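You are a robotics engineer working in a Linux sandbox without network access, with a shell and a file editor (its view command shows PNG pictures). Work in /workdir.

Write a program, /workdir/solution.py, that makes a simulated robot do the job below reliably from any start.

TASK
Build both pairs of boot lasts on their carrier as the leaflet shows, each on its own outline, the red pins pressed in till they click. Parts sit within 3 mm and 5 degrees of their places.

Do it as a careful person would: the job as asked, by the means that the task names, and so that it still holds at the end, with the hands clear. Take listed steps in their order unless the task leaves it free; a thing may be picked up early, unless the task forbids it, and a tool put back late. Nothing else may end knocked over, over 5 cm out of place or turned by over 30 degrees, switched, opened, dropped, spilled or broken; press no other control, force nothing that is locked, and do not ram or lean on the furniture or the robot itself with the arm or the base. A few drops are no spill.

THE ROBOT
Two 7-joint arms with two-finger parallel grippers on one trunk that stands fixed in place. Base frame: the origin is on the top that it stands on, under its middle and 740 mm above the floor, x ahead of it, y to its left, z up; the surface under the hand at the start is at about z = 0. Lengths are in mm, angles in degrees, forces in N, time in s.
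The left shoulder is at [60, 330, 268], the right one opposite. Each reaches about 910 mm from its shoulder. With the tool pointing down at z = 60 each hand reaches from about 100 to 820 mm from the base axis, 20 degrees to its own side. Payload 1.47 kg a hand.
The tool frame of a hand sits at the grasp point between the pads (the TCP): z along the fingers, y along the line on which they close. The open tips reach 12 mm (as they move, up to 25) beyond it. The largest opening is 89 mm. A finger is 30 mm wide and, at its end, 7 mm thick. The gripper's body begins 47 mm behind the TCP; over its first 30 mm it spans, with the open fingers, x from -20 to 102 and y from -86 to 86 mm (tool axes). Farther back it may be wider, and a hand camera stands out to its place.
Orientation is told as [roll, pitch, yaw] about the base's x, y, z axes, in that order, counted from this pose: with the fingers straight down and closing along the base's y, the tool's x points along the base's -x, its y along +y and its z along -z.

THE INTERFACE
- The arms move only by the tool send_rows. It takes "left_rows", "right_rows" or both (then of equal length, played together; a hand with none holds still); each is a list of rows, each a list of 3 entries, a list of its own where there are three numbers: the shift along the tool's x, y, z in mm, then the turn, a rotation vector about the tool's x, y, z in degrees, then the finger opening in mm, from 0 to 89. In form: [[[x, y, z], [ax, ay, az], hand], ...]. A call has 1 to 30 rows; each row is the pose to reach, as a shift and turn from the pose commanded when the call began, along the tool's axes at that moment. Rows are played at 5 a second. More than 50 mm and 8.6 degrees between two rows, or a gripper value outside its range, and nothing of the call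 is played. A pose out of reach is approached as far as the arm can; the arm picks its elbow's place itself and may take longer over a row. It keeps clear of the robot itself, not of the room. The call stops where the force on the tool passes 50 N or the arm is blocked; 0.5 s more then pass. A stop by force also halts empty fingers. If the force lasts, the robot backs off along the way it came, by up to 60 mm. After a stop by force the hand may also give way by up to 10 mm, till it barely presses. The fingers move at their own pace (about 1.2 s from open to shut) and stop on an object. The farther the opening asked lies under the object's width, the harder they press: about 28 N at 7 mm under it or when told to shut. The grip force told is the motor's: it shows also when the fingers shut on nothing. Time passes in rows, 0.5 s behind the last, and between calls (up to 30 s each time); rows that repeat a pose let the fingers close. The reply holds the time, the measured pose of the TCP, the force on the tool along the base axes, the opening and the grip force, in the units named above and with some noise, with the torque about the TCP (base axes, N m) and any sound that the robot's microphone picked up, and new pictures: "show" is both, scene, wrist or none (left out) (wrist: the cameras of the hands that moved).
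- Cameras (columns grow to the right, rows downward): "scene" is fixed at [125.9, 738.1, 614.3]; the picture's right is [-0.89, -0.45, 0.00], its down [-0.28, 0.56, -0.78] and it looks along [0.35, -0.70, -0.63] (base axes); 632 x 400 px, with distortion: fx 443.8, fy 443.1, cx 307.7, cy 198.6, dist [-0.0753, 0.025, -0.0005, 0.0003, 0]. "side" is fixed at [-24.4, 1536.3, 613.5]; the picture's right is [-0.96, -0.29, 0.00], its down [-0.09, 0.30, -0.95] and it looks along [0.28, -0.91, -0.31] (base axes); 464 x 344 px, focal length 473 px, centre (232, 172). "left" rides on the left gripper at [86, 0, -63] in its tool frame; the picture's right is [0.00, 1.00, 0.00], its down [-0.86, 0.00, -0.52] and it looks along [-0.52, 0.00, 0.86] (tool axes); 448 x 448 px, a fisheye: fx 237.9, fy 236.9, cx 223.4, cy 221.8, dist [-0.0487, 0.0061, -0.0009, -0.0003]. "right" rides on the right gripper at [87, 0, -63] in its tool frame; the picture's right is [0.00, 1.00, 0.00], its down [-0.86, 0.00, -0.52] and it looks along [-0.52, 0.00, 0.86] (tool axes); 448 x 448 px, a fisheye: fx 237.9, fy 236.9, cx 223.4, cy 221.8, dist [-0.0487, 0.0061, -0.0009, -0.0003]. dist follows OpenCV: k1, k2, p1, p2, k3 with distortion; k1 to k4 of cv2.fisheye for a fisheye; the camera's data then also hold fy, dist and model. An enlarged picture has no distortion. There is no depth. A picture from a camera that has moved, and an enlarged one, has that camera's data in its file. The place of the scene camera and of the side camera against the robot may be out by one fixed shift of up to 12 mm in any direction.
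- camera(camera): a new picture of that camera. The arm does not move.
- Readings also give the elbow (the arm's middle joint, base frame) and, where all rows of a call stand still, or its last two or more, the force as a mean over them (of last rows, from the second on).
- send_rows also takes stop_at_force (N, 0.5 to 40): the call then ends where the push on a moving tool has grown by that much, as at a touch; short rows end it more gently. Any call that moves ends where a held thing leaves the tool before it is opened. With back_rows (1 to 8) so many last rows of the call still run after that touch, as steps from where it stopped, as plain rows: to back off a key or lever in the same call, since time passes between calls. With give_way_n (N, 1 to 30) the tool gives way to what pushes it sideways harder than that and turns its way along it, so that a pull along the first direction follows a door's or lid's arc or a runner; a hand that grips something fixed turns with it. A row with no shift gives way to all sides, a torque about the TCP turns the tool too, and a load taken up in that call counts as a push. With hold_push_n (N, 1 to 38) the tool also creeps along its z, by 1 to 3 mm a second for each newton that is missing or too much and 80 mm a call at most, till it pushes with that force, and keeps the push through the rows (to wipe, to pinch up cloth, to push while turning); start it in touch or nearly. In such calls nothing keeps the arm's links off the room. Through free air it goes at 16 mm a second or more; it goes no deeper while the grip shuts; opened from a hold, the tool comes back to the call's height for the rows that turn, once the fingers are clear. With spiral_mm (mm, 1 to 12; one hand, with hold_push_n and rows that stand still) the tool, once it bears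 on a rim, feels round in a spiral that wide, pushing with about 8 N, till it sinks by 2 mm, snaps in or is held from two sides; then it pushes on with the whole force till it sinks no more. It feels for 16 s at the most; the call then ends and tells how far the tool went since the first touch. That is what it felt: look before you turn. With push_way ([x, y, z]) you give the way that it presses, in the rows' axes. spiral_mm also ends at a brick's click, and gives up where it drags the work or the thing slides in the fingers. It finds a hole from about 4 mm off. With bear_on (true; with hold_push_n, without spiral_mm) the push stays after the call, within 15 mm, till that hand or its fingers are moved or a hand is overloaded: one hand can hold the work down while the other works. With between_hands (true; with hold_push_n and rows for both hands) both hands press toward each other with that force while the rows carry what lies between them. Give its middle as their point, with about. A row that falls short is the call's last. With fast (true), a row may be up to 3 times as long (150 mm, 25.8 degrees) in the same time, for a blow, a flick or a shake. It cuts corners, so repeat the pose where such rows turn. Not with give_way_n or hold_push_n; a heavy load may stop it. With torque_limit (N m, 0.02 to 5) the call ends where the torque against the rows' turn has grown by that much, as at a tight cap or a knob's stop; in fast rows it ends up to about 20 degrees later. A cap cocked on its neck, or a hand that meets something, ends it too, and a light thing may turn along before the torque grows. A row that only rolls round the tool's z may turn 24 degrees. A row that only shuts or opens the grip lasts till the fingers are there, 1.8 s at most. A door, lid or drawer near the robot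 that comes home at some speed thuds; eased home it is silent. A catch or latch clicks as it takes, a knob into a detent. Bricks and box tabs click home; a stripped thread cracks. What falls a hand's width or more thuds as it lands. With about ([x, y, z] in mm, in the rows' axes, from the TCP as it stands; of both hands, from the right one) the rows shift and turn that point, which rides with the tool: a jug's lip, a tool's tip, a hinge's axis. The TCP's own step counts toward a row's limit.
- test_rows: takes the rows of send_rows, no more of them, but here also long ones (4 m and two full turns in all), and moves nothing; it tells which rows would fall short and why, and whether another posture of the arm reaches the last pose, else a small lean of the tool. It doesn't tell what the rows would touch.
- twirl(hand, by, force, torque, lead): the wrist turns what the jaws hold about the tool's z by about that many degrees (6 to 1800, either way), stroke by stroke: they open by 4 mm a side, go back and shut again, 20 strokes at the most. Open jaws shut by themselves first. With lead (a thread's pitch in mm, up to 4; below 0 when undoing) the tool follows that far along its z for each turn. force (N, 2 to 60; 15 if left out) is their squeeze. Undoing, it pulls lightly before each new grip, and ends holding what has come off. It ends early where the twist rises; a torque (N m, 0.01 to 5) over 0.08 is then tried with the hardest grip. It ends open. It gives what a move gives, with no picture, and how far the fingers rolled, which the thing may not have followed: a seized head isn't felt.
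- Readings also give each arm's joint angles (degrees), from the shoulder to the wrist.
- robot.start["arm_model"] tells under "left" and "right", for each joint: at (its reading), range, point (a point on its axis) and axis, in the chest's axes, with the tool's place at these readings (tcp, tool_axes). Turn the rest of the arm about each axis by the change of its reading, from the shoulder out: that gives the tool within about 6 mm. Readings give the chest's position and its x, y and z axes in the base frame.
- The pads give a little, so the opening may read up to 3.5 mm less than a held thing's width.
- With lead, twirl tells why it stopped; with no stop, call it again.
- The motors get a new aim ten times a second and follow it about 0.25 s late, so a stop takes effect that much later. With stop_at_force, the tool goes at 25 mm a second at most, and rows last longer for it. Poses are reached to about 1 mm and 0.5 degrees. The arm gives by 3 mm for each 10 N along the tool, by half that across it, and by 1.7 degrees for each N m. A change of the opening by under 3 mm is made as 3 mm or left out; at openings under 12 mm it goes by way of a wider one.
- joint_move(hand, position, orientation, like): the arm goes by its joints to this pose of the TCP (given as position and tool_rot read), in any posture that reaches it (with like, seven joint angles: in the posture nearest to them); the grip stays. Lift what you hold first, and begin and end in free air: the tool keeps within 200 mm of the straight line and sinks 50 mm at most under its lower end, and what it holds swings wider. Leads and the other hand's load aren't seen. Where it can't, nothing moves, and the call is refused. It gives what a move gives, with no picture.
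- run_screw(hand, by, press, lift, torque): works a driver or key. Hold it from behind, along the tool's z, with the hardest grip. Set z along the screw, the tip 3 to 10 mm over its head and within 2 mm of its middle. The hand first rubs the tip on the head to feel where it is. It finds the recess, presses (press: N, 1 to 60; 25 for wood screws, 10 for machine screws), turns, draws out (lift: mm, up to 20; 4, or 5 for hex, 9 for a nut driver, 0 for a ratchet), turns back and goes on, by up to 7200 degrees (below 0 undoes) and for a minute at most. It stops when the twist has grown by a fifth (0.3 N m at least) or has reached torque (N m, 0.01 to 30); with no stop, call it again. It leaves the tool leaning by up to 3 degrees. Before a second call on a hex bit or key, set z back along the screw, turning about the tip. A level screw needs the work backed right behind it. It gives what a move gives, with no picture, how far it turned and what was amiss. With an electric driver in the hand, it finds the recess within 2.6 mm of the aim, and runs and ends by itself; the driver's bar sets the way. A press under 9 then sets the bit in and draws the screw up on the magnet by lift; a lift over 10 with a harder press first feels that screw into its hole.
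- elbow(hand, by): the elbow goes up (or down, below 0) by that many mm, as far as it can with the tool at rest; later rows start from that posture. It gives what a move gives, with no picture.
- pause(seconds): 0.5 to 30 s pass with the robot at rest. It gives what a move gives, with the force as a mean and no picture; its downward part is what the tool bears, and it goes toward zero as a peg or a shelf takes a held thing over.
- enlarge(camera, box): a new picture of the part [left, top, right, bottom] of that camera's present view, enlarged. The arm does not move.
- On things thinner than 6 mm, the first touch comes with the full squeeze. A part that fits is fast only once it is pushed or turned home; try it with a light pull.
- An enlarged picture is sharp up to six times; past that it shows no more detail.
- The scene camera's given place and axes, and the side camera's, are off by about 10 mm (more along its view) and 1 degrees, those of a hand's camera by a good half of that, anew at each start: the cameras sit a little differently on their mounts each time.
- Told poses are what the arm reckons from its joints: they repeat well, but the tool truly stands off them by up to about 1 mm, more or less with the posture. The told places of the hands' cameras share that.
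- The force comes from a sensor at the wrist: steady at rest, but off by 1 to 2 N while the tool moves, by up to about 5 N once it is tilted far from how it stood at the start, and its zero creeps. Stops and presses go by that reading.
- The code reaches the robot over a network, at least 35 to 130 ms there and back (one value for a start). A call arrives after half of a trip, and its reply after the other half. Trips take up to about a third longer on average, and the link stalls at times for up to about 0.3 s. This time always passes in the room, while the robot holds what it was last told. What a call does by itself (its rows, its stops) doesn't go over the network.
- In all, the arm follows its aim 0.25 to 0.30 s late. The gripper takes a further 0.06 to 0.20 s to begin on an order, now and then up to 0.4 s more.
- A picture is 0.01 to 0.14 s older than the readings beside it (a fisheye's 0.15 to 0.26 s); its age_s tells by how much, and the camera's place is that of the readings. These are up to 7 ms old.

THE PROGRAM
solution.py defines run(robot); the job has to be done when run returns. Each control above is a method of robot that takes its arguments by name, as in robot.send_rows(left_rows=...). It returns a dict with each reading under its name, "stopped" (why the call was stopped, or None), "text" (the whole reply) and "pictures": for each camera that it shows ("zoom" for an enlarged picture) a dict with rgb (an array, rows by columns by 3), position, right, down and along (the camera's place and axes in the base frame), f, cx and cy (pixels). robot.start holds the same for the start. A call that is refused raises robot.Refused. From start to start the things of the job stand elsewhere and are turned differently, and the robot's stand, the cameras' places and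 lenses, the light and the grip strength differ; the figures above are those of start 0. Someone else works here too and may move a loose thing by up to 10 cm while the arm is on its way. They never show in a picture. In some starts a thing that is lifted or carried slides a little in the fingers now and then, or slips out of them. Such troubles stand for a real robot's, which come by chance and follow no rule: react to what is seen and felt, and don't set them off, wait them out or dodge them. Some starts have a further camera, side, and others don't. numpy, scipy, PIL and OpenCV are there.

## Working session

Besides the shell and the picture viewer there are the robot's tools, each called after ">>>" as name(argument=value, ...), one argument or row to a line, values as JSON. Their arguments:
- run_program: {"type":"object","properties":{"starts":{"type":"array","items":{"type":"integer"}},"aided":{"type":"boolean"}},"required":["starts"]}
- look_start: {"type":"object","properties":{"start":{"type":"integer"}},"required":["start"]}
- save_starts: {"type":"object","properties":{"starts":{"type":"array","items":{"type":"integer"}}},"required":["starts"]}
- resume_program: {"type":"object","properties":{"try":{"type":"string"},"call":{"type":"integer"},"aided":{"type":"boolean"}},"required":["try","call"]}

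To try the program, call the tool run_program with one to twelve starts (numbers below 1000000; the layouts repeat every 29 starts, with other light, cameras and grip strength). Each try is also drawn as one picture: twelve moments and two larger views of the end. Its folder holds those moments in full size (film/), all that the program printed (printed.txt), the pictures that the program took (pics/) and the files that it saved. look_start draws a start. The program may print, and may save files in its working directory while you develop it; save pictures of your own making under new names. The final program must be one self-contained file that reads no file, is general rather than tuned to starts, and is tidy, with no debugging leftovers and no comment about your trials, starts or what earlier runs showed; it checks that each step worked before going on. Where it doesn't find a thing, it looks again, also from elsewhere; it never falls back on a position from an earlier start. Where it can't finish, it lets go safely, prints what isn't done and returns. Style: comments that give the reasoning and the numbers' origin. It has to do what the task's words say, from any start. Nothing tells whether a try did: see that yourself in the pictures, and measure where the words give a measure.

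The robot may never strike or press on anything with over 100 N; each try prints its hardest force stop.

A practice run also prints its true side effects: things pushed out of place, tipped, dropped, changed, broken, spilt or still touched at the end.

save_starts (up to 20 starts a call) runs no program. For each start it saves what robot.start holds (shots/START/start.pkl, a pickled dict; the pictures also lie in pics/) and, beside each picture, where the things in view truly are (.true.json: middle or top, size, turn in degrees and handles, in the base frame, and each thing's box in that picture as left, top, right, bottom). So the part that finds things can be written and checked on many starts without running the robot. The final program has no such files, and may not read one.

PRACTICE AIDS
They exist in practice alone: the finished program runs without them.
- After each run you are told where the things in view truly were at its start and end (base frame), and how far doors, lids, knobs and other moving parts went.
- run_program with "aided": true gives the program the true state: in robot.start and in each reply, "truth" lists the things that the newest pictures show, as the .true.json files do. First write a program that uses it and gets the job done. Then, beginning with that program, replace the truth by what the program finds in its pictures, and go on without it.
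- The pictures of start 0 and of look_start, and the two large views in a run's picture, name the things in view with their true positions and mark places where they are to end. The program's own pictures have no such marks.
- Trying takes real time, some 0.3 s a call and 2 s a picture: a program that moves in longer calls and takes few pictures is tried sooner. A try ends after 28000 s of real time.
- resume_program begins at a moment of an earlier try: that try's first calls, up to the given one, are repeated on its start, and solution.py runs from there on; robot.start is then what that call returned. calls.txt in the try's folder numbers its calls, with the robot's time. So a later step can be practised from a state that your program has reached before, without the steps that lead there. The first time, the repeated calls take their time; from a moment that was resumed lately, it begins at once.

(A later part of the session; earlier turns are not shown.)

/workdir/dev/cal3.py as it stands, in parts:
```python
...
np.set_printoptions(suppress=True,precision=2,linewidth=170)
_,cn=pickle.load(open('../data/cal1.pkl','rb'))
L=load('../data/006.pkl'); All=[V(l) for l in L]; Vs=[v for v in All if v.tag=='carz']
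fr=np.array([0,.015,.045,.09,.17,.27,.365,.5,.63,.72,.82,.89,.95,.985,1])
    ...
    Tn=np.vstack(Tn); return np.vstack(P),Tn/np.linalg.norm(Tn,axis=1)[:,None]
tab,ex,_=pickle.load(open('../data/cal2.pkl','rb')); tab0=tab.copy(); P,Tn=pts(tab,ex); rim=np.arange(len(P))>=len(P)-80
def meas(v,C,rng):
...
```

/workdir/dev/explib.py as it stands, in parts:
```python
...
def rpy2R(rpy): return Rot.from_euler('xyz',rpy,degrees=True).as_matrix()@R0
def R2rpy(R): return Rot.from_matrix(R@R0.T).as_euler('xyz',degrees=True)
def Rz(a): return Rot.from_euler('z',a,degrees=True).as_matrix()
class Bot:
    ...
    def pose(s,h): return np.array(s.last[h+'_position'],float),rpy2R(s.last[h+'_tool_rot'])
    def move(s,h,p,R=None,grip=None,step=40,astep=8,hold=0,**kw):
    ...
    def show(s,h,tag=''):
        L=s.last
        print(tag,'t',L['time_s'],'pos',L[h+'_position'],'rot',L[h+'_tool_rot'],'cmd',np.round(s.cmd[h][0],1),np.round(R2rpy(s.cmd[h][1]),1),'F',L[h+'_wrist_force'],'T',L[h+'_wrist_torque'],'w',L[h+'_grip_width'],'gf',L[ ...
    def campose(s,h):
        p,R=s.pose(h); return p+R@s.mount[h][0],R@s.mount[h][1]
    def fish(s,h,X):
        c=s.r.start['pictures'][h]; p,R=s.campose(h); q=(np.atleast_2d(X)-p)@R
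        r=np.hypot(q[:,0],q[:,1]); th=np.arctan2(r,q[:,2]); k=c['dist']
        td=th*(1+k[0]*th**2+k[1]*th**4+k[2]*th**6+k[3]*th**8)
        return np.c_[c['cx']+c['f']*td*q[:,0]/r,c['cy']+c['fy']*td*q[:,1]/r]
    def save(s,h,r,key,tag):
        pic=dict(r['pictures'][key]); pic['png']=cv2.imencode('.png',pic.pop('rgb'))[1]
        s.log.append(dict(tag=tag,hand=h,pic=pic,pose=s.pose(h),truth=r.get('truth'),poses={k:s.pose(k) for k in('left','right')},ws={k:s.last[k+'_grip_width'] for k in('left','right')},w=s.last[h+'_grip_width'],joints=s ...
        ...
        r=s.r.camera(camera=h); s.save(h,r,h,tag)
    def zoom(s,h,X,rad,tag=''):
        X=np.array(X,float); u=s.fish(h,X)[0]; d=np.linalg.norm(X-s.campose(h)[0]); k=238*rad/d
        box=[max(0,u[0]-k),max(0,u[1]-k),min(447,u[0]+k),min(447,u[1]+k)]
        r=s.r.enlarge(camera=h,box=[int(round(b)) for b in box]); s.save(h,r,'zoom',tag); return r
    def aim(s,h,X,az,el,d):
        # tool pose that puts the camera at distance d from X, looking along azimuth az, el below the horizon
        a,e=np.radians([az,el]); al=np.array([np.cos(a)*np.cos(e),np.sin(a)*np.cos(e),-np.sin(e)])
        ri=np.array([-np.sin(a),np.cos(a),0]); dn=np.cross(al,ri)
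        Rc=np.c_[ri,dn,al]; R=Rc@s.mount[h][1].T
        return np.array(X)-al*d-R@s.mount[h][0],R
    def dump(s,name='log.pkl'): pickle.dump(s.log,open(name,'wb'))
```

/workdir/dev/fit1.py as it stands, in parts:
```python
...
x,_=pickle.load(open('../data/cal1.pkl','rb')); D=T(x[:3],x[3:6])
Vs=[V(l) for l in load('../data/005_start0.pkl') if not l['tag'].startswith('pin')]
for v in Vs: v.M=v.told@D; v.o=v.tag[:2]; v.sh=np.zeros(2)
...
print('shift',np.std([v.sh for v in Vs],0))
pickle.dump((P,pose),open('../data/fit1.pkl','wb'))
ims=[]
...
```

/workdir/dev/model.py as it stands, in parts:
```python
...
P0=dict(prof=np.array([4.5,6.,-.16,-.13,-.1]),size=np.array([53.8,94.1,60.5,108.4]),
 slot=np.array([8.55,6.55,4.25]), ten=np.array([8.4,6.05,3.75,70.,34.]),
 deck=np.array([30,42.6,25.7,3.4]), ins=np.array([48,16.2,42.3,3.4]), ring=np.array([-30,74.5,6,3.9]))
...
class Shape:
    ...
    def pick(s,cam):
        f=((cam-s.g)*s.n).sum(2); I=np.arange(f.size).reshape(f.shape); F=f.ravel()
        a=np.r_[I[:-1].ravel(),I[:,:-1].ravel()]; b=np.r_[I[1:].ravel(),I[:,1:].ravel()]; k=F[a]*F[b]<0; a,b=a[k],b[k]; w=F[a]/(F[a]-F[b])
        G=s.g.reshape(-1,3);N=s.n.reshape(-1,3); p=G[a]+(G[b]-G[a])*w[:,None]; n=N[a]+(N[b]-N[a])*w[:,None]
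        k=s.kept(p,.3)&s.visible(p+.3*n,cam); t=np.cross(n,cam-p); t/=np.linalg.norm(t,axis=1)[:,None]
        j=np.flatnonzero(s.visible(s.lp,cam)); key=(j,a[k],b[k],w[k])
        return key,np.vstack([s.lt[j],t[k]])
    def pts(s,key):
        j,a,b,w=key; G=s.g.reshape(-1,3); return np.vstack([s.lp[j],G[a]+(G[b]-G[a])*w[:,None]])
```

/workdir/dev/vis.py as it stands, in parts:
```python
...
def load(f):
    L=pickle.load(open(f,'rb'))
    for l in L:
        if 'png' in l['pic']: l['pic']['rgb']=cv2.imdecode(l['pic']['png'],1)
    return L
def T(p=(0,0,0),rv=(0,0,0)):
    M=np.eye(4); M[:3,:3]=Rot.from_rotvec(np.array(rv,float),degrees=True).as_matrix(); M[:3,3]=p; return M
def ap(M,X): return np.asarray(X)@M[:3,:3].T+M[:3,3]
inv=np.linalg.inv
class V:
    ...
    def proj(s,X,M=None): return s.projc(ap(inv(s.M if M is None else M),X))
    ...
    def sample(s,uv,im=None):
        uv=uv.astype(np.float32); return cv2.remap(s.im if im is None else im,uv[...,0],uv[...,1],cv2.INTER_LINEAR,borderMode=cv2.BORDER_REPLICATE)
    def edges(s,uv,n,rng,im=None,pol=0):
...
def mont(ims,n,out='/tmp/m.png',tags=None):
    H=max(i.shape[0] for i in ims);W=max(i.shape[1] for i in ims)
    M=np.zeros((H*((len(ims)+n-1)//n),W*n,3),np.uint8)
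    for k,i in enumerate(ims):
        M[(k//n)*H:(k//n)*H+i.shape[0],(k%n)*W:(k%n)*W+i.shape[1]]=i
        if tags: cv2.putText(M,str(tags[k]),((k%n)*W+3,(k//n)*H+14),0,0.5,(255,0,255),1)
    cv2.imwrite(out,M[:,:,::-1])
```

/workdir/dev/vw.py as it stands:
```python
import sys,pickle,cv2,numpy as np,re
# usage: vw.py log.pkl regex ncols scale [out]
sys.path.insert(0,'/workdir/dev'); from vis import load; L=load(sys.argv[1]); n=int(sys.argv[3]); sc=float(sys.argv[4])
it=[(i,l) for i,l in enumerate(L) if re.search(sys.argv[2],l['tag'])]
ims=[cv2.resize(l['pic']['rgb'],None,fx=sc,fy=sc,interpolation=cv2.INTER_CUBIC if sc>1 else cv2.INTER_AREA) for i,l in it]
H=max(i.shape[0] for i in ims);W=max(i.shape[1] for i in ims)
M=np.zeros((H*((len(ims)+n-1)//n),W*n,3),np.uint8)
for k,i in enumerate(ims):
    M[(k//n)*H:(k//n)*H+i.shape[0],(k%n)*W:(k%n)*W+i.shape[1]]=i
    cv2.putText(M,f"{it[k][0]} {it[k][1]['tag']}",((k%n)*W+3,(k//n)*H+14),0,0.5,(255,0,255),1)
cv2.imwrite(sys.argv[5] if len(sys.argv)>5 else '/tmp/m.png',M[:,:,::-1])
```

View /tmp/m.png

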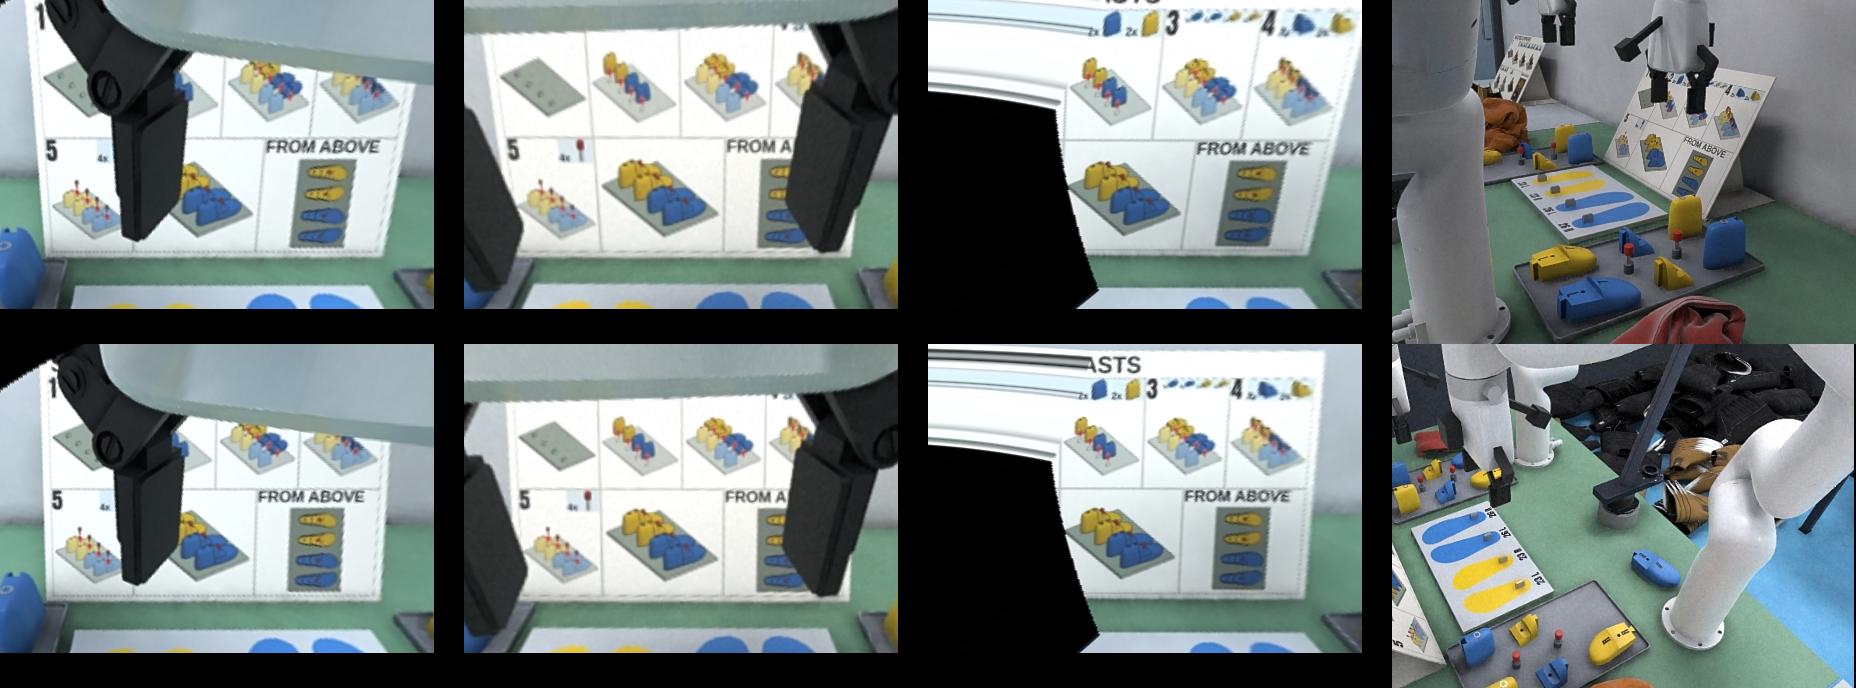

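```bash
cd /workdir; python3 - <<'EOF'
s=open('dev/explib.py').read()
a=s.index("    def zoom(");b=s.index("    def aim(")
s=s[:a]+'''    def zoom(s,h,X,rad,tag=''):
        from scipy.optimize import least_squares
        c=s.r.start['pictures'][h]; p,R=s.campose(h); q=(np.array(X,float)-p)@R; m=q[:2]/q[2]; k=rad/q[2]
        K=np.array([[c['f'],0,c['cx']],[0,c['fy'],c['cy']],[0,0,1]]); want=np.r_[m-k,m+k]
        def f(b):
            u=cv2.fisheye.undistortPoints(b[[0,1,2,1,0,3,2,3]].reshape(-1,1,2),K,c['dist'])[:,0]; return np.r_[u.min(0),u.max(0)]-want
        u=s.fish(h,np.array(X,float))[0]; box=np.clip(least_squares(f,np.r_[u-20,u+20]).x,0,447)
        r=s.r.enlarge(camera=h,box=[int(round(b)) for b in box]); s.save(h,r,'zoom',tag); return r
'''+s[b:]
s=s.replace("print(tag,'t',L['time_s'],'pos',L[h+'_position'],'rot',L[h+'_tool_rot'],'cmd',np.round(s.cmd[h][0],1),np.round(R2rpy(s.cmd[h][1]),1),","print(tag,'t',L['time_s'],'err',np.round(L[h+'_position']-s.cmd[h][0],1),").replace(",'j',L[h+'_joint angles'])",")").replace("'T',L[h+'_wrist_torque'],","")
open('dev/explib.py','w').write(s)
EOF
cat > dev/e4.py <<'EOF'
def run(robot):
    b=Bot(robot); h='right'; W=np.array([400,-90,330.])
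    try:
        b.move(h,[400,-280,280],rpy2R([0,0,-90])); b.move(h,[400,-280,280],rpy2R([0,0,-175]))
        b.move('left',[400,250,330],rpy2R([0,0,0]))
        p,R=b.aim('left',W-[0,0,10],-60,0,270); b.move('left',p,R,hold=2)
        for n,c,yaw,dx,z,w,cz,rad in[('yh',[530,-230],7,7,36,40,37,50),('bi',[431,-247],6,6,26,52,20,38),('bf',[332,-373],10,-18,30,58,20,66),('yf',[306,-269],12,-11,29,54,20,60),('pin',[399,-307],9,8,60,10,24,30)]:
            F=Rz(yaw); G=np.r_[c,5]+F@[dx,0,z]; R=rpy2R([0,0,yaw+180]); cen=R.T@(np.r_[c,5+cz]-G)
            b.move(h,G*[1,1,0]+[0,0,150],R,grip=w+18,hold=2); b.zoom(h,np.r_[c,5+cz],rad,n+'_pre')
            b.move(h,G,stop_at_force=8,hold=1); b.show(h,n+' down')
            b.move(h,G,grip=0,hold=5); b.show(h,'grip'); b.zoom(h,G+R@cen,rad,n+'_grip')
            b.move(h,G+[0,0,130],step=20,hold=3); b.show(h,'up'); b.zoom(h,b.cmd[h][0]+R@cen,rad,n+'_held')
            ax=np.array([np.sin(np.radians(60)),np.cos(np.radians(60)),0])
            for y,t in[(-150,0),(-195,0),(-240,0),(-240,45),(-195,45),(-150,65),(-105,30)]:
                Q=Rot.from_rotvec(ax*t,degrees=True).as_matrix()@rpy2R([0,0,y]); b.move(h,W,Q,hold=2)
                p,Q=b.pose(h); b.zoom('left',p+Q@cen,rad,f'{n}_{y}_{t}')
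            b.move(h,G+[0,0,130],R,hold=2); b.zoom(h,b.cmd[h][0]+R@cen,rad,n+'_held2')
            if n=='pin':
                for i in range(6):
                    b.cmd[h]=b.pose(h); b.move(h,G+[.3*(i//3),0,130],R,hold=1); b.show(h,'corr')
            b.move(h,G+[0,0,25]); b.move(h,G,stop_at_force=6); b.show(h,'back'); b.move(h,b.cmd[h][0],grip=w+18,hold=4); b.move(h,G*[1,1,0]+[0,0,150])
    finally: b.dump()
EOF
cat dev/explib.py dev/e4.py > solution.py
```

```text
(no output)
```

>>> run_program(
  starts=[1],
  aided=true,
)

```text
start 1: the program ran to its end; ended at 206 s after 145 calls; force stops 0; side effects: none; picture: runs/008_start1/film.png
truly, at the start (base frame, mm): last carrier middle [406.0, -1.0, 14.0], turned -79.0 degrees; yellow heel piece middle [443.0, 336.0, 42.0], turned 14.0 degrees; yellow left forepart middle [306.0, -269.0, 25.0], turned 12.0 degrees; yellow instep block middle [362.0, 216.0, 27.0], turned 14.0 degrees; yellow heel piece middle [530.0, -230.0, 42.0], turned 7.0 degrees; yellow right forepart middle [219.0, 298.0, 25.0], turned 9.0 degrees; yellow instep block middle [448.0, -352.0, 27.0], turned 7.0 degrees; blue heel piece middle [459.0, 233.0, 42.0], turned 12.0 degrees; blue left forepart middle [332.0, -373.0, 26.0], turned 10.0 degrees; blue instep block middle [343.0, 320.0, 27.0], turned 12.0 degrees; blue heel piece middle [544.0, -334.0, 42.0], turned 6.0 degrees; blue right forepart middle [245.0, 196.0, 26.0], turned 8.0 degrees; blue instep block middle [431.0, -247.0, 27.0], turned 6.0 degrees; red lock pin middle [312.0, 261.0, 28.0], turned 101.0 degrees; red lock pin middle [401.0, 277.0, 28.0], turned 101.0 degrees; red lock pin middle [399.0, -307.0, 28.0], turned 99.0 degrees
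truly, at the end (base frame, mm): last carrier middle [406.0, -1.0, 14.0], turned -79.0 degrees; yellow heel piece middle [443.0, 336.0, 42.0], turned 14.0 degrees; yellow left forepart middle [314.0, -254.0, 25.0], turned 10.0 degrees; yellow instep block middle [362.0, 216.0, 27.0], turned 14.0 degrees; yellow heel piece middle [530.0, -230.0, 42.0], turned 6.0 degrees; yellow right forepart middle [219.0, 298.0, 25.0], turned 9.0 degrees; yellow instep block middle [448.0, -352.0, 27.0], turned 7.0 degrees; blue heel piece middle [459.0, 233.0, 42.0], turned 12.0 degrees; blue left forepart middle [332.0, -375.0, 26.0], turned 11.0 degrees; blue instep block middle [343.0, 320.0, 27.0], turned 12.0 degrees; blue heel piece middle [544.0, -334.0, 42.0], turned 6.0 degrees; blue right forepart middle [245.0, 196.0, 26.0], turned 8.0 degrees; blue instep block middle [431.0, -247.0, 27.0], turned 6.0 degrees; red lock pin middle [312.0, 261.0, 28.0], turned 101.0 degrees; red lock pin middle [401.0, 277.0, 28.0], turned 101.0 degrees; red lock pin middle [398.0, -307.0, 28.0], turned 114.0 degrees
yh down t 17.9 err [ 0.5 -0.2 -0.3] F [0.1, 0.0, 0.1] w 58.0 gf 0.0
grip t 20.4 err [ 0.5 -0.2 -0.2] F [0.2, 0.1, 0.4] w 39.3 gf 27.0
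up t 23.1 err [-0.2 -0.2 -0.2] F [0.0, 0.1, -1.0] w 39.3 gf 27.1
back t 45.9 err [0.4 0.3 0.5] F [-0.1, -0.1, -0.9] w 39.3 gf 26.7
bi down t 56.4 err [-0.3 -0.1 -0.2] F [-0.1, 0.4, 0.1] w 69.9 gf 0.1
grip t 58.8 err [-0.1 -0.2  0.1] F [-0.1, 0.2, 0.7] w 47.6 gf 27.1
up t 61.5 err [-0.2 -0.1 -0.1] F [0.4, 0.3, -0.6] w 47.6 gf 27.5
back t 84.2 err [ 0.  -0.  -0.1] F [0.4, 0.4, 0.2] w 47.6 gf 27.0
bf down t 95.0 err [ 0.1 -0.1  0. ] F [0.2, 0.1, 0.0] w 75.7 gf 0.1
grip t 97.4 err [0.1 0.  0.2] F [0.3, 0.3, 0.5] w 55.1 gf 27.3
up t 100.1 err [-0.3 -0.1 -0.1] F [0.0, 0.1, -1.6] w 55.1 gf 27.2
back t 123.0 err [ 0.  -0.1  0.2] F [0.2, -0.4, -0.1] w 55.1 gf 27.0
yf down t 133.4 err [-0.1 -0.1 -0.1] F [0.3, -0.1, 0.0] w 71.5 gf 0.0
grip t 135.8 err [-0.1 -0.1  0. ] F [0.4, 0.0, 0.0] w 51.5 gf 27.3
STOP stopped in row 7 (right hand): the held thing left the tool; the commanded pose is now the measured one
up t 137.6 err [0. 0. 0.] F [0.0, -0.1, 0.1] w 23.1 gf 1.6
STOP stopped in row 1 (right hand): the force on the tool changed by as much as was asked; the commanded pose now lies on the row's line, as far along as the tool got
back t 159.5 err [0. 0. 0.] F [-0.7, 0.1, 1.2] w 0.0 gf 17.2
pin down t 169.2 err [-0.   0.8 -0.2] F [0.3, -0.2, 0.2] w 28.1 gf 0.1
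grip t 171.7 err [-0.   0.7 -0.2] F [0.4, 0.1, 0.3] w 14.0 gf 28.0
up t 174.3 err [ 0.5 -0.3  0.1] F [0.7, 0.1, -0.2] w 14.0 gf 28.0
corr t 195.1 err [-0.1  0.   0.1] F [0.1, 0.0, 0.0] w 14.0 gf 28.2
corr t 196.2 err [0.1 0.  0.1] F [0.2, 0.1, -0.1] w 14.0 gf 28.3
corr t 197.2 err [-0.   0.2  0. ] F [0.3, -0.1, -0.3] w 14.0 gf 28.2
corr t 198.2 err [-0.4 -0.3 -0.1] F [0.2, -0.2, 0.1] w 14.0 gf 28.2
corr t 199.2 err [ 0.7  0.2 -0.2] F [0.2, 0.1, -0.1] w 14.0 gf 28.0
corr t 200.2 err [-0.  -0.5 -0.4] F [0.5, -0.3, 0.0] w 14.0 gf 27.7
STOP stopped in row 1 (right hand): the force on the tool changed by as much as was asked; the commanded pose now lies on the row's line, as far along as the tool got
back t 202.8 err [0. 0. 0.] F [0.5, -0.4, 0.5] w 14.0 gf 28.0
```

```bash
cd /workdir/dev; [ -f ../runs/008_start1/log.pkl ] && mv ../runs/008_start1/log.pkl ../data/008.pkl; python3 vw.py ../data/008.pkl '^(yh|bi|bf|pin)_(held$|-150_0|-240_0|-240_45|-150_65)' 5 0.85
```

```text
(no output)
```

View /tmp/m.png

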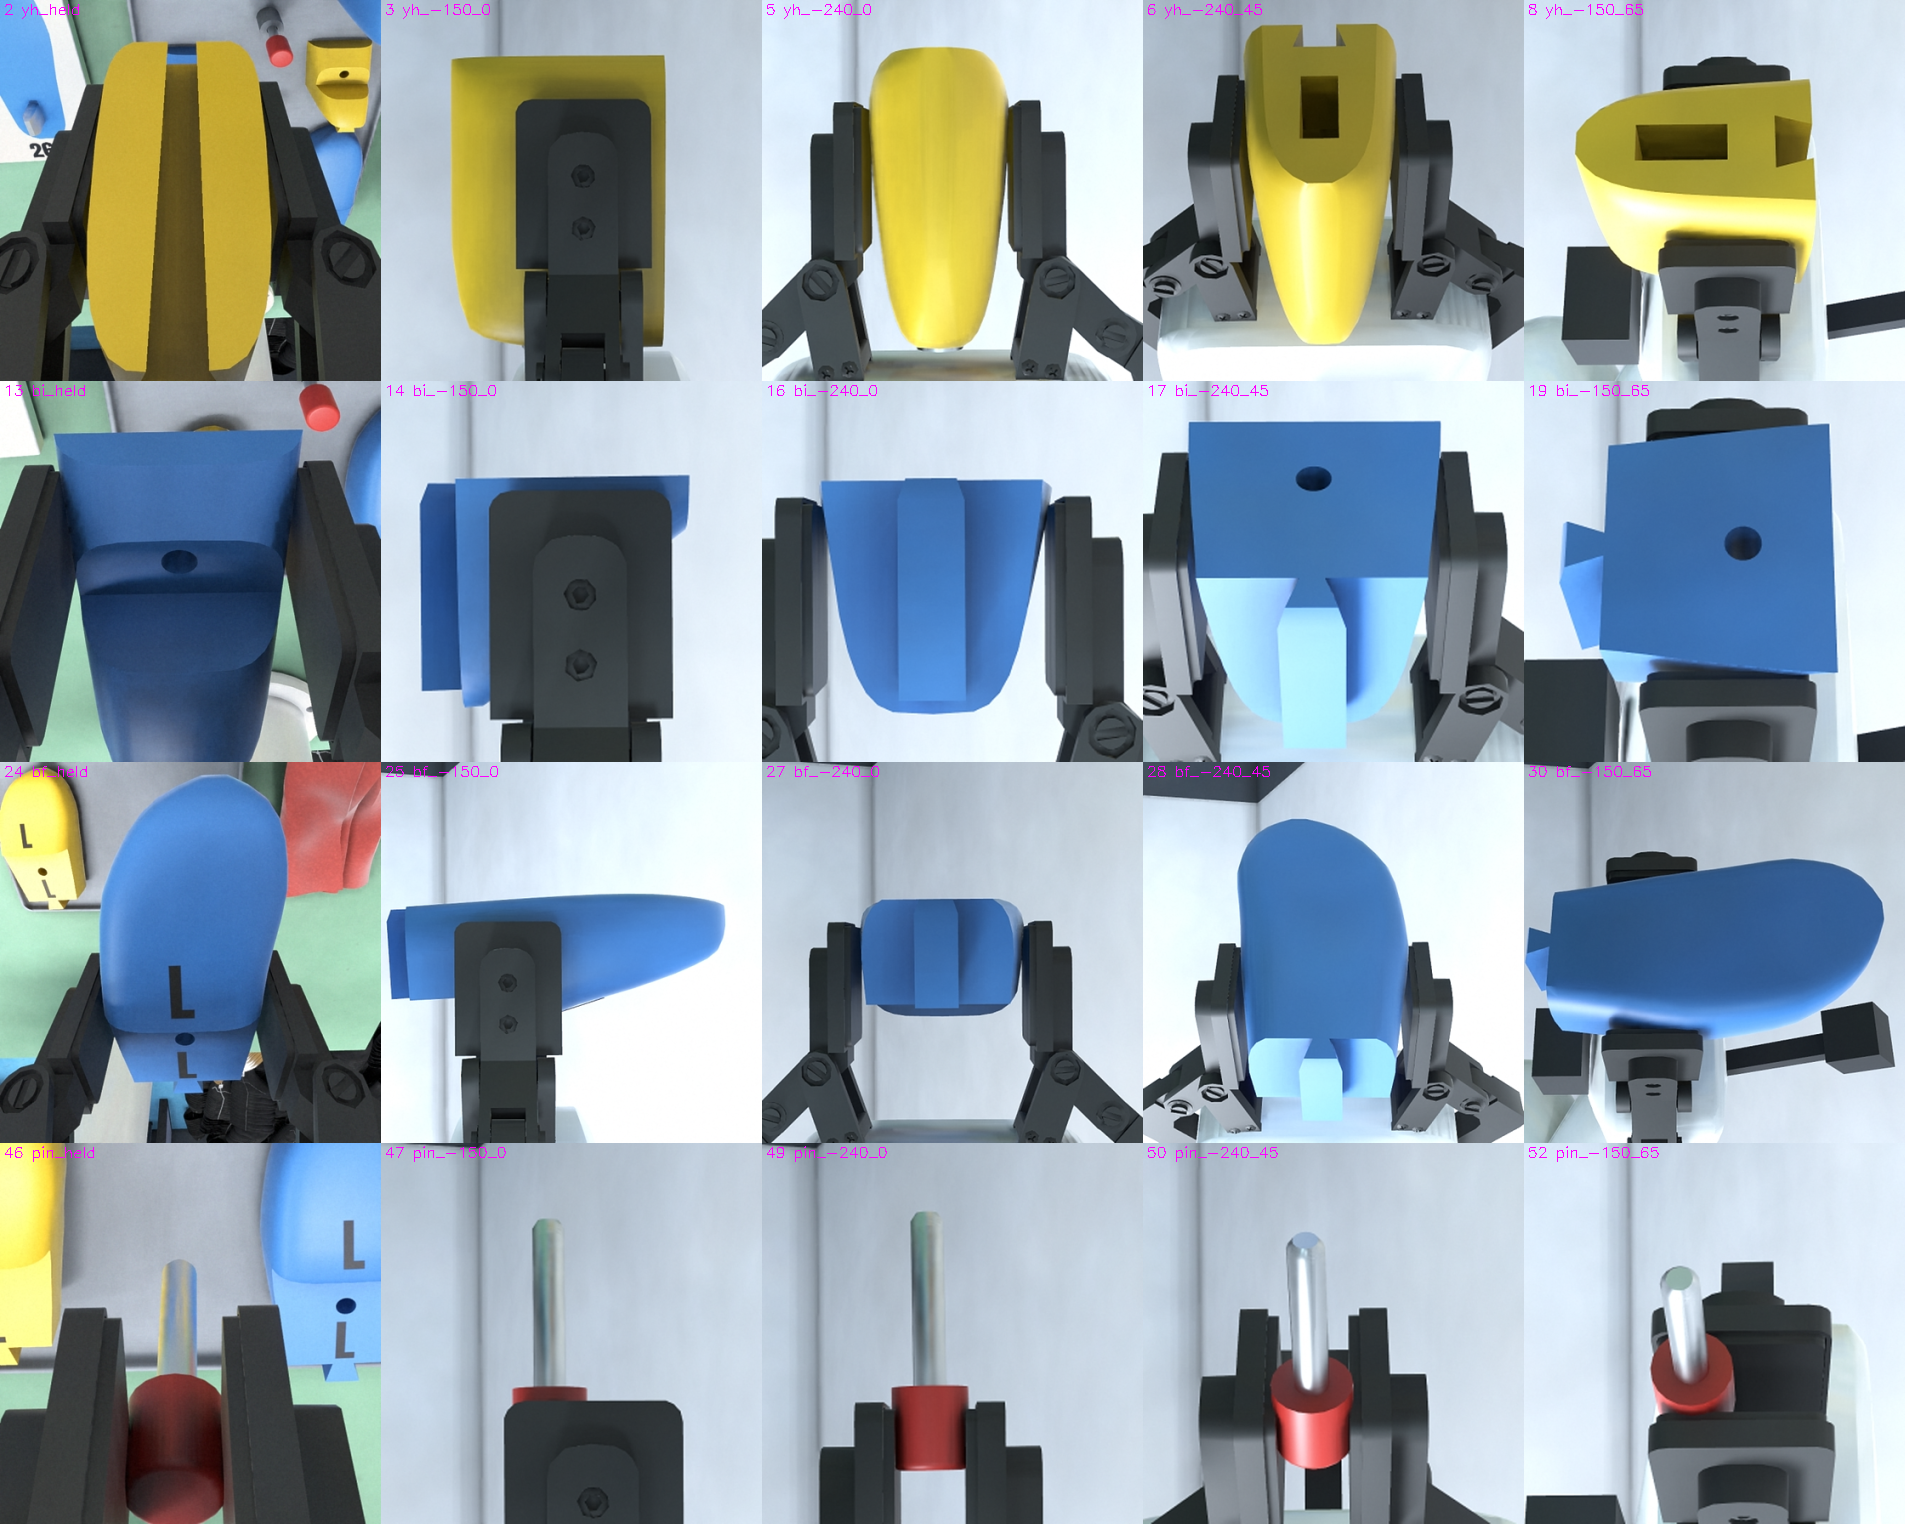

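```bash
cd /workdir/dev; cat > fit2.py <<'EOF'
from vis import *
from model import *
import copy,sys
np.set_printoptions(suppress=True,precision=2,linewidth=170)
x,_=pickle.load(open('../data/cal1.pkl','rb')); D=T(x[:3],x[3:6]); _,_,out=pickle.load(open('../data/cal2.pkl','rb'))
P,pose=pickle.load(open('../data/fit1.pkl','rb'))
for c in'yb': P['b'+c]=np.array([0.]*15+[.5,1.5,3,4.5,6]); P0['b'+c]=P['b'+c].copy(); P['t'+c][0]=50
Vs=[V(l) for l in load('../data/005_start0.pkl') if not l['tag'].startswith('pin')]
for v in Vs: v.M=v.told@D; v.o=v.tag[:2]; v.X=pose[v.o].copy(); v.sig=.25
def tool(l): M=np.eye(4); M[:3,3],M[:3,:3]=l['poses']['right']; return M
flip=T(rv=[180,0,0]); inh=dict(yh=flip@T([20,0,-36]),bi=flip@T([-23,0,-56]),bf=flip@T([18,0,-9])@T(rv=[0,3.3,0])@T([-50,0,-21.5]))
A8=[V(l) for l in load('../data/008.pkl')]
for v in A8:
    v.M=v.told@out[v.l['hand']][0]; v.o=v.tag[:2]
    if v.o in inh and 'pre' not in v.tag: v.X=tool(v.l)@inh[v.o]; v.sig=1.; Vs.append(v)
for v in Vs: v.X0=v.X.copy(); v.dark=cv2.dilate((v.rgb.max(2).astype(int)-v.rgb.min(2)<14).astype(np.uint8)*(v.rgb.max(2)<110)*(v.sig>.5),np.ones((5,5)))
mk=lambda P,o:Shape(P,o[1],o[0],-1 if o[1]=='f' else 0)
free=[(k,i) for k in P for i in range(len(P[k])) if not(k in('cy','cb') and i<12) and not (k=='deck' and i==0) and not(k in('by','bb') and i<13) and k!='size']
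P['size']=np.array([54.,94,60,108])
names=list(pose)
for it,rng in enumerate([14,12,10,8,8,8,8,6,6,6,4,4,4,3,3,3]):
    S={o:mk(P,o) for o in names}; Sp=[]
    for k,i in free:
        Q=copy.deepcopy(P); Q[k][i]+=1e-3; Sp.append({o:mk(Q,o) for o in names})
    nP=len(free); n=nP+6*len(Vs); A=np.zeros((n,n)); B=np.zeros(n); rs=[]
    for vi,v in enumerate(Vs):
        M=v.X; sh=S[v.o]; key,t=sh.pick(ap(inv(M),v.M[:3,3])); p=sh.pts(key)
        uv=v.proj(ap(M,p)); tt=v.proj(ap(M,p+.01*t))-uv; tt/=np.linalg.norm(tt,axis=1)[:,None]; nr=np.c_[tt[:,1],-tt[:,0]]
        o,g=v.edges(uv,nr,rng); g=g*(v.sample(uv[None],v.dark)[0]==0); w=np.clip((g-2)/8,0,1)/(1+(o/(rng/4))**2)
        J=np.zeros((len(p),nP+6)); ix=np.r_[np.arange(nP),nP+6*vi+np.arange(6)]
        for j in range(nP): J[:,j]=((v.proj(ap(M,Sp[j][v.o].pts(key)))-uv)*nr).sum(1)/1e-3
        for j in range(6):
            e=np.zeros(6); e[j]=1e-3; J[:,nP+j]=((v.proj(ap(M@T(e[:3],e[3:]),p))-uv)*nr).sum(1)/1e-3
        A[np.ix_(ix,ix)]+=J.T@(J*w[:,None]); B[ix]+=J.T@(o*w); E=inv(M)@v.X0; e=np.r_[E[:3,3],Rot.from_matrix(E[:3,:3]).as_rotvec(degrees=True)]
        A[ix[nP:],ix[nP:]]+=5/v.sig**2; B[ix[nP:]]+=5*e/v.sig**2
        rs.append(o[g>8]); v.dbg=(uv,o,g)
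    for j,(k,i) in enumerate(free):
        A[j,j]+=(1e6 if it<3 else 8)+.5; B[j]+=.5*(P0[k][i]-P[k][i])
    for c in 'yb':
        X=S[c+'h'].X
        for q in 'wbtc':
            k=q+c
            for i in range(3,len(X)-3):
                h0,h1=X[i]-X[i-1],X[i+1]-X[i]; co=np.array([1/h0,-1/h0-1/h1,1/h1])*30; r=np.zeros(n)
                for m in range(3):
                    if (k,i-1+m) in free: r[free.index((k,i-1+m))]=co[m]
                A+=np.outer(r,r); B-=r*(co@(P[k]-P0[k])[i-1:i+2])
    d=np.linalg.solve(A+1e-3*np.eye(n),B)
    for j,(k,i) in enumerate(free): P[k][i]+=d[j]
    for vi,v in enumerate(Vs): e=d[nP+6*vi:nP+6*vi+6]; v.X=v.X@T(e[:3],e[3:])
print(rng,np.percentile(abs(np.concatenate(rs)),[50,75,90]))
for k in P: print(k,P[k])
pickle.dump(P,open('../data/fit2.pkl','wb'))
for v in Vs:
    if v.sig>.5 and ('held' in v.tag or 'grip' in v.tag or '150_0' in v.tag or '240_45' in v.tag):
        E=flip@inv(tool(v.l))@v.X; print(v.tag,E[:3,3],Rot.from_matrix(E[:3,:3]).as_rotvec(degrees=True))
def plane(v,M,r,res=.1):
    a,b=np.meshgrid(np.arange(-r,r,res),np.arange(-r,r,res)); im=v.sample(v.proj(ap(M,np.dstack([a,b,0*a]))),v.rgb).copy()
    for q in range(-20,21,5):
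        for w in range(-20,21,5): cv2.circle(im,(int(round((q+r)/res)),int(round((w+r)/res))),1,(255,0,0) if q*w else (0,255,0),-1)
    return im
A6=[V(l) for l in load('../data/006.pkl')]
for v in A6: v.M=v.told@out[v.l['hand']][0]
C=out['left'][1]
mont([plane(A8[8],A8[8].X@T([-30,0,0]),22),plane(A6[17],C@T([40,-46,16]),22),plane(A6[4],C@T([-40,-46,12]),22),plane(A8[19],A8[19].X@T([8,0,30]),22),
 plane(A8[47],tool(A8[47].l)@T([-8,0,45],[90,0,0]),22),plane(A8[49],tool(A8[49].l)@T([-8,0,25],[90,0,0])@T(rv=[0,90,0]),22),plane(A8[16],A8[16].X@T([-8.4,0,50],[90,0,0])@T(rv=[0,90,0]),22),plane(A8[25],A8[25].X@T([0,6,15],[90,0,0]),22)],4)
EOF
time python3 fit2.py
```

```text
3 [0.38 0.8  1.48]
prof [ 4.31  8.02 -0.22 -0.   -0.17]
size [ 54.  94.  60. 108.]
slot [8.46 6.48 4.24]
ten [ 8.37  6.03  3.73 69.79 34.  ]
deck [30.   42.55 25.63  3.39]
ins [47.8  16.17 42.29  3.41]
ring [-29.94  74.36   5.95   3.9 ]
wy [ 3.45  7.74 11.11 14.05 15.91 17.35 18.43 18.92 19.85 21.09 22.42 24.26 26.56 26.16 25.08 23.41 20.76 17.27 11.19  2.22]
ty [51.04 63.39 70.87 72.42 73.33 73.32 73.34 72.38 67.86 62.92 55.59 47.92 39.59 37.   35.24 32.47 28.96 25.44 19.53 12.62]
by [0.   0.   0.   0.   0.   0.   0.   0.   0.   0.   0.   0.   0.   0.72 1.33 2.11 3.35 5.04 5.04 5.  ]
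cy [ 0.    0.    0.    0.    0.    0.    0.    0.    0.    0.    0.    0.   -0.11  0.36  1.61  4.1   6.24  8.5  10.26 11.28]
wb [ 3.94  8.96 12.51 15.56 16.92 18.33 19.79 20.31 21.36 22.75 24.12 26.16 28.78 28.4  27.79 27.36 24.19 19.85 13.32  3.68]
tb [51.34 64.62 70.98 72.4  73.15 73.43 73.07 72.26 67.99 63.05 55.66 47.54 39.58 37.49 36.04 33.6  30.22 26.84 20.66 12.9 ]
bb [0.   0.   0.   0.   0.   0.   0.   0.   0.   0.   0.   0.   0.   1.15 2.04 2.76 3.33 4.18 4.88 4.87]
cb [ 0.    0.    0.    0.    0.    0.    0.    0.    0.    0.    0.    0.   -0.13  0.73  2.17  4.34  6.53  8.59  9.65 10.97]
yh_grip [ 20.05   0.05 -36.13] [-0.02 -0.74 -0.26]
yh_held [ 19.97  -0.05 -35.9 ] [-0.03 -0.52 -0.42]
yh_-150_0 [ 19.35   0.57 -35.88] [-0.77 -0.24 -0.27]
yh_-240_45 [ 19.22  -0.46 -36.52] [-0.42 -0.62  0.03]
yh_held2 [ 20.06  -0.03 -35.97] [ 0.02 -0.79 -0.42]
bi_grip [-22.27  -0.24 -55.97] [-0.21  0.06 -0.07]
bi_held [-22.34   0.01 -56.15] [-0.06 -0.09  0.07]
bi_-150_0 [-23.27   0.32 -55.88] [-0.52  0.31 -0.02]
bi_-240_45 [-23.13  -0.56 -56.74] [-0.1  -0.05  0.05]
bi_held2 [-22.32   0.08 -56.19] [-0.   -0.22  0.04]
bf_grip [-32.44  -0.24 -28.25] [0.08 3.1  0.48]
bf_held [-33.07  -0.28 -28.29] [0.13 3.21 0.43]
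bf_-150_0 [-33.64   0.11 -27.74] [0.3  4.5  0.22]
bf_-240_45 [-32.99  -0.62 -27.98] [-0.04  3.03  1.18]
bf_held2 [-32.59  -0.24 -28.4 ] [0.12 3.27 0.38]
real	0m30.604s
user	0m44.830s
sys	0m0.881s
```

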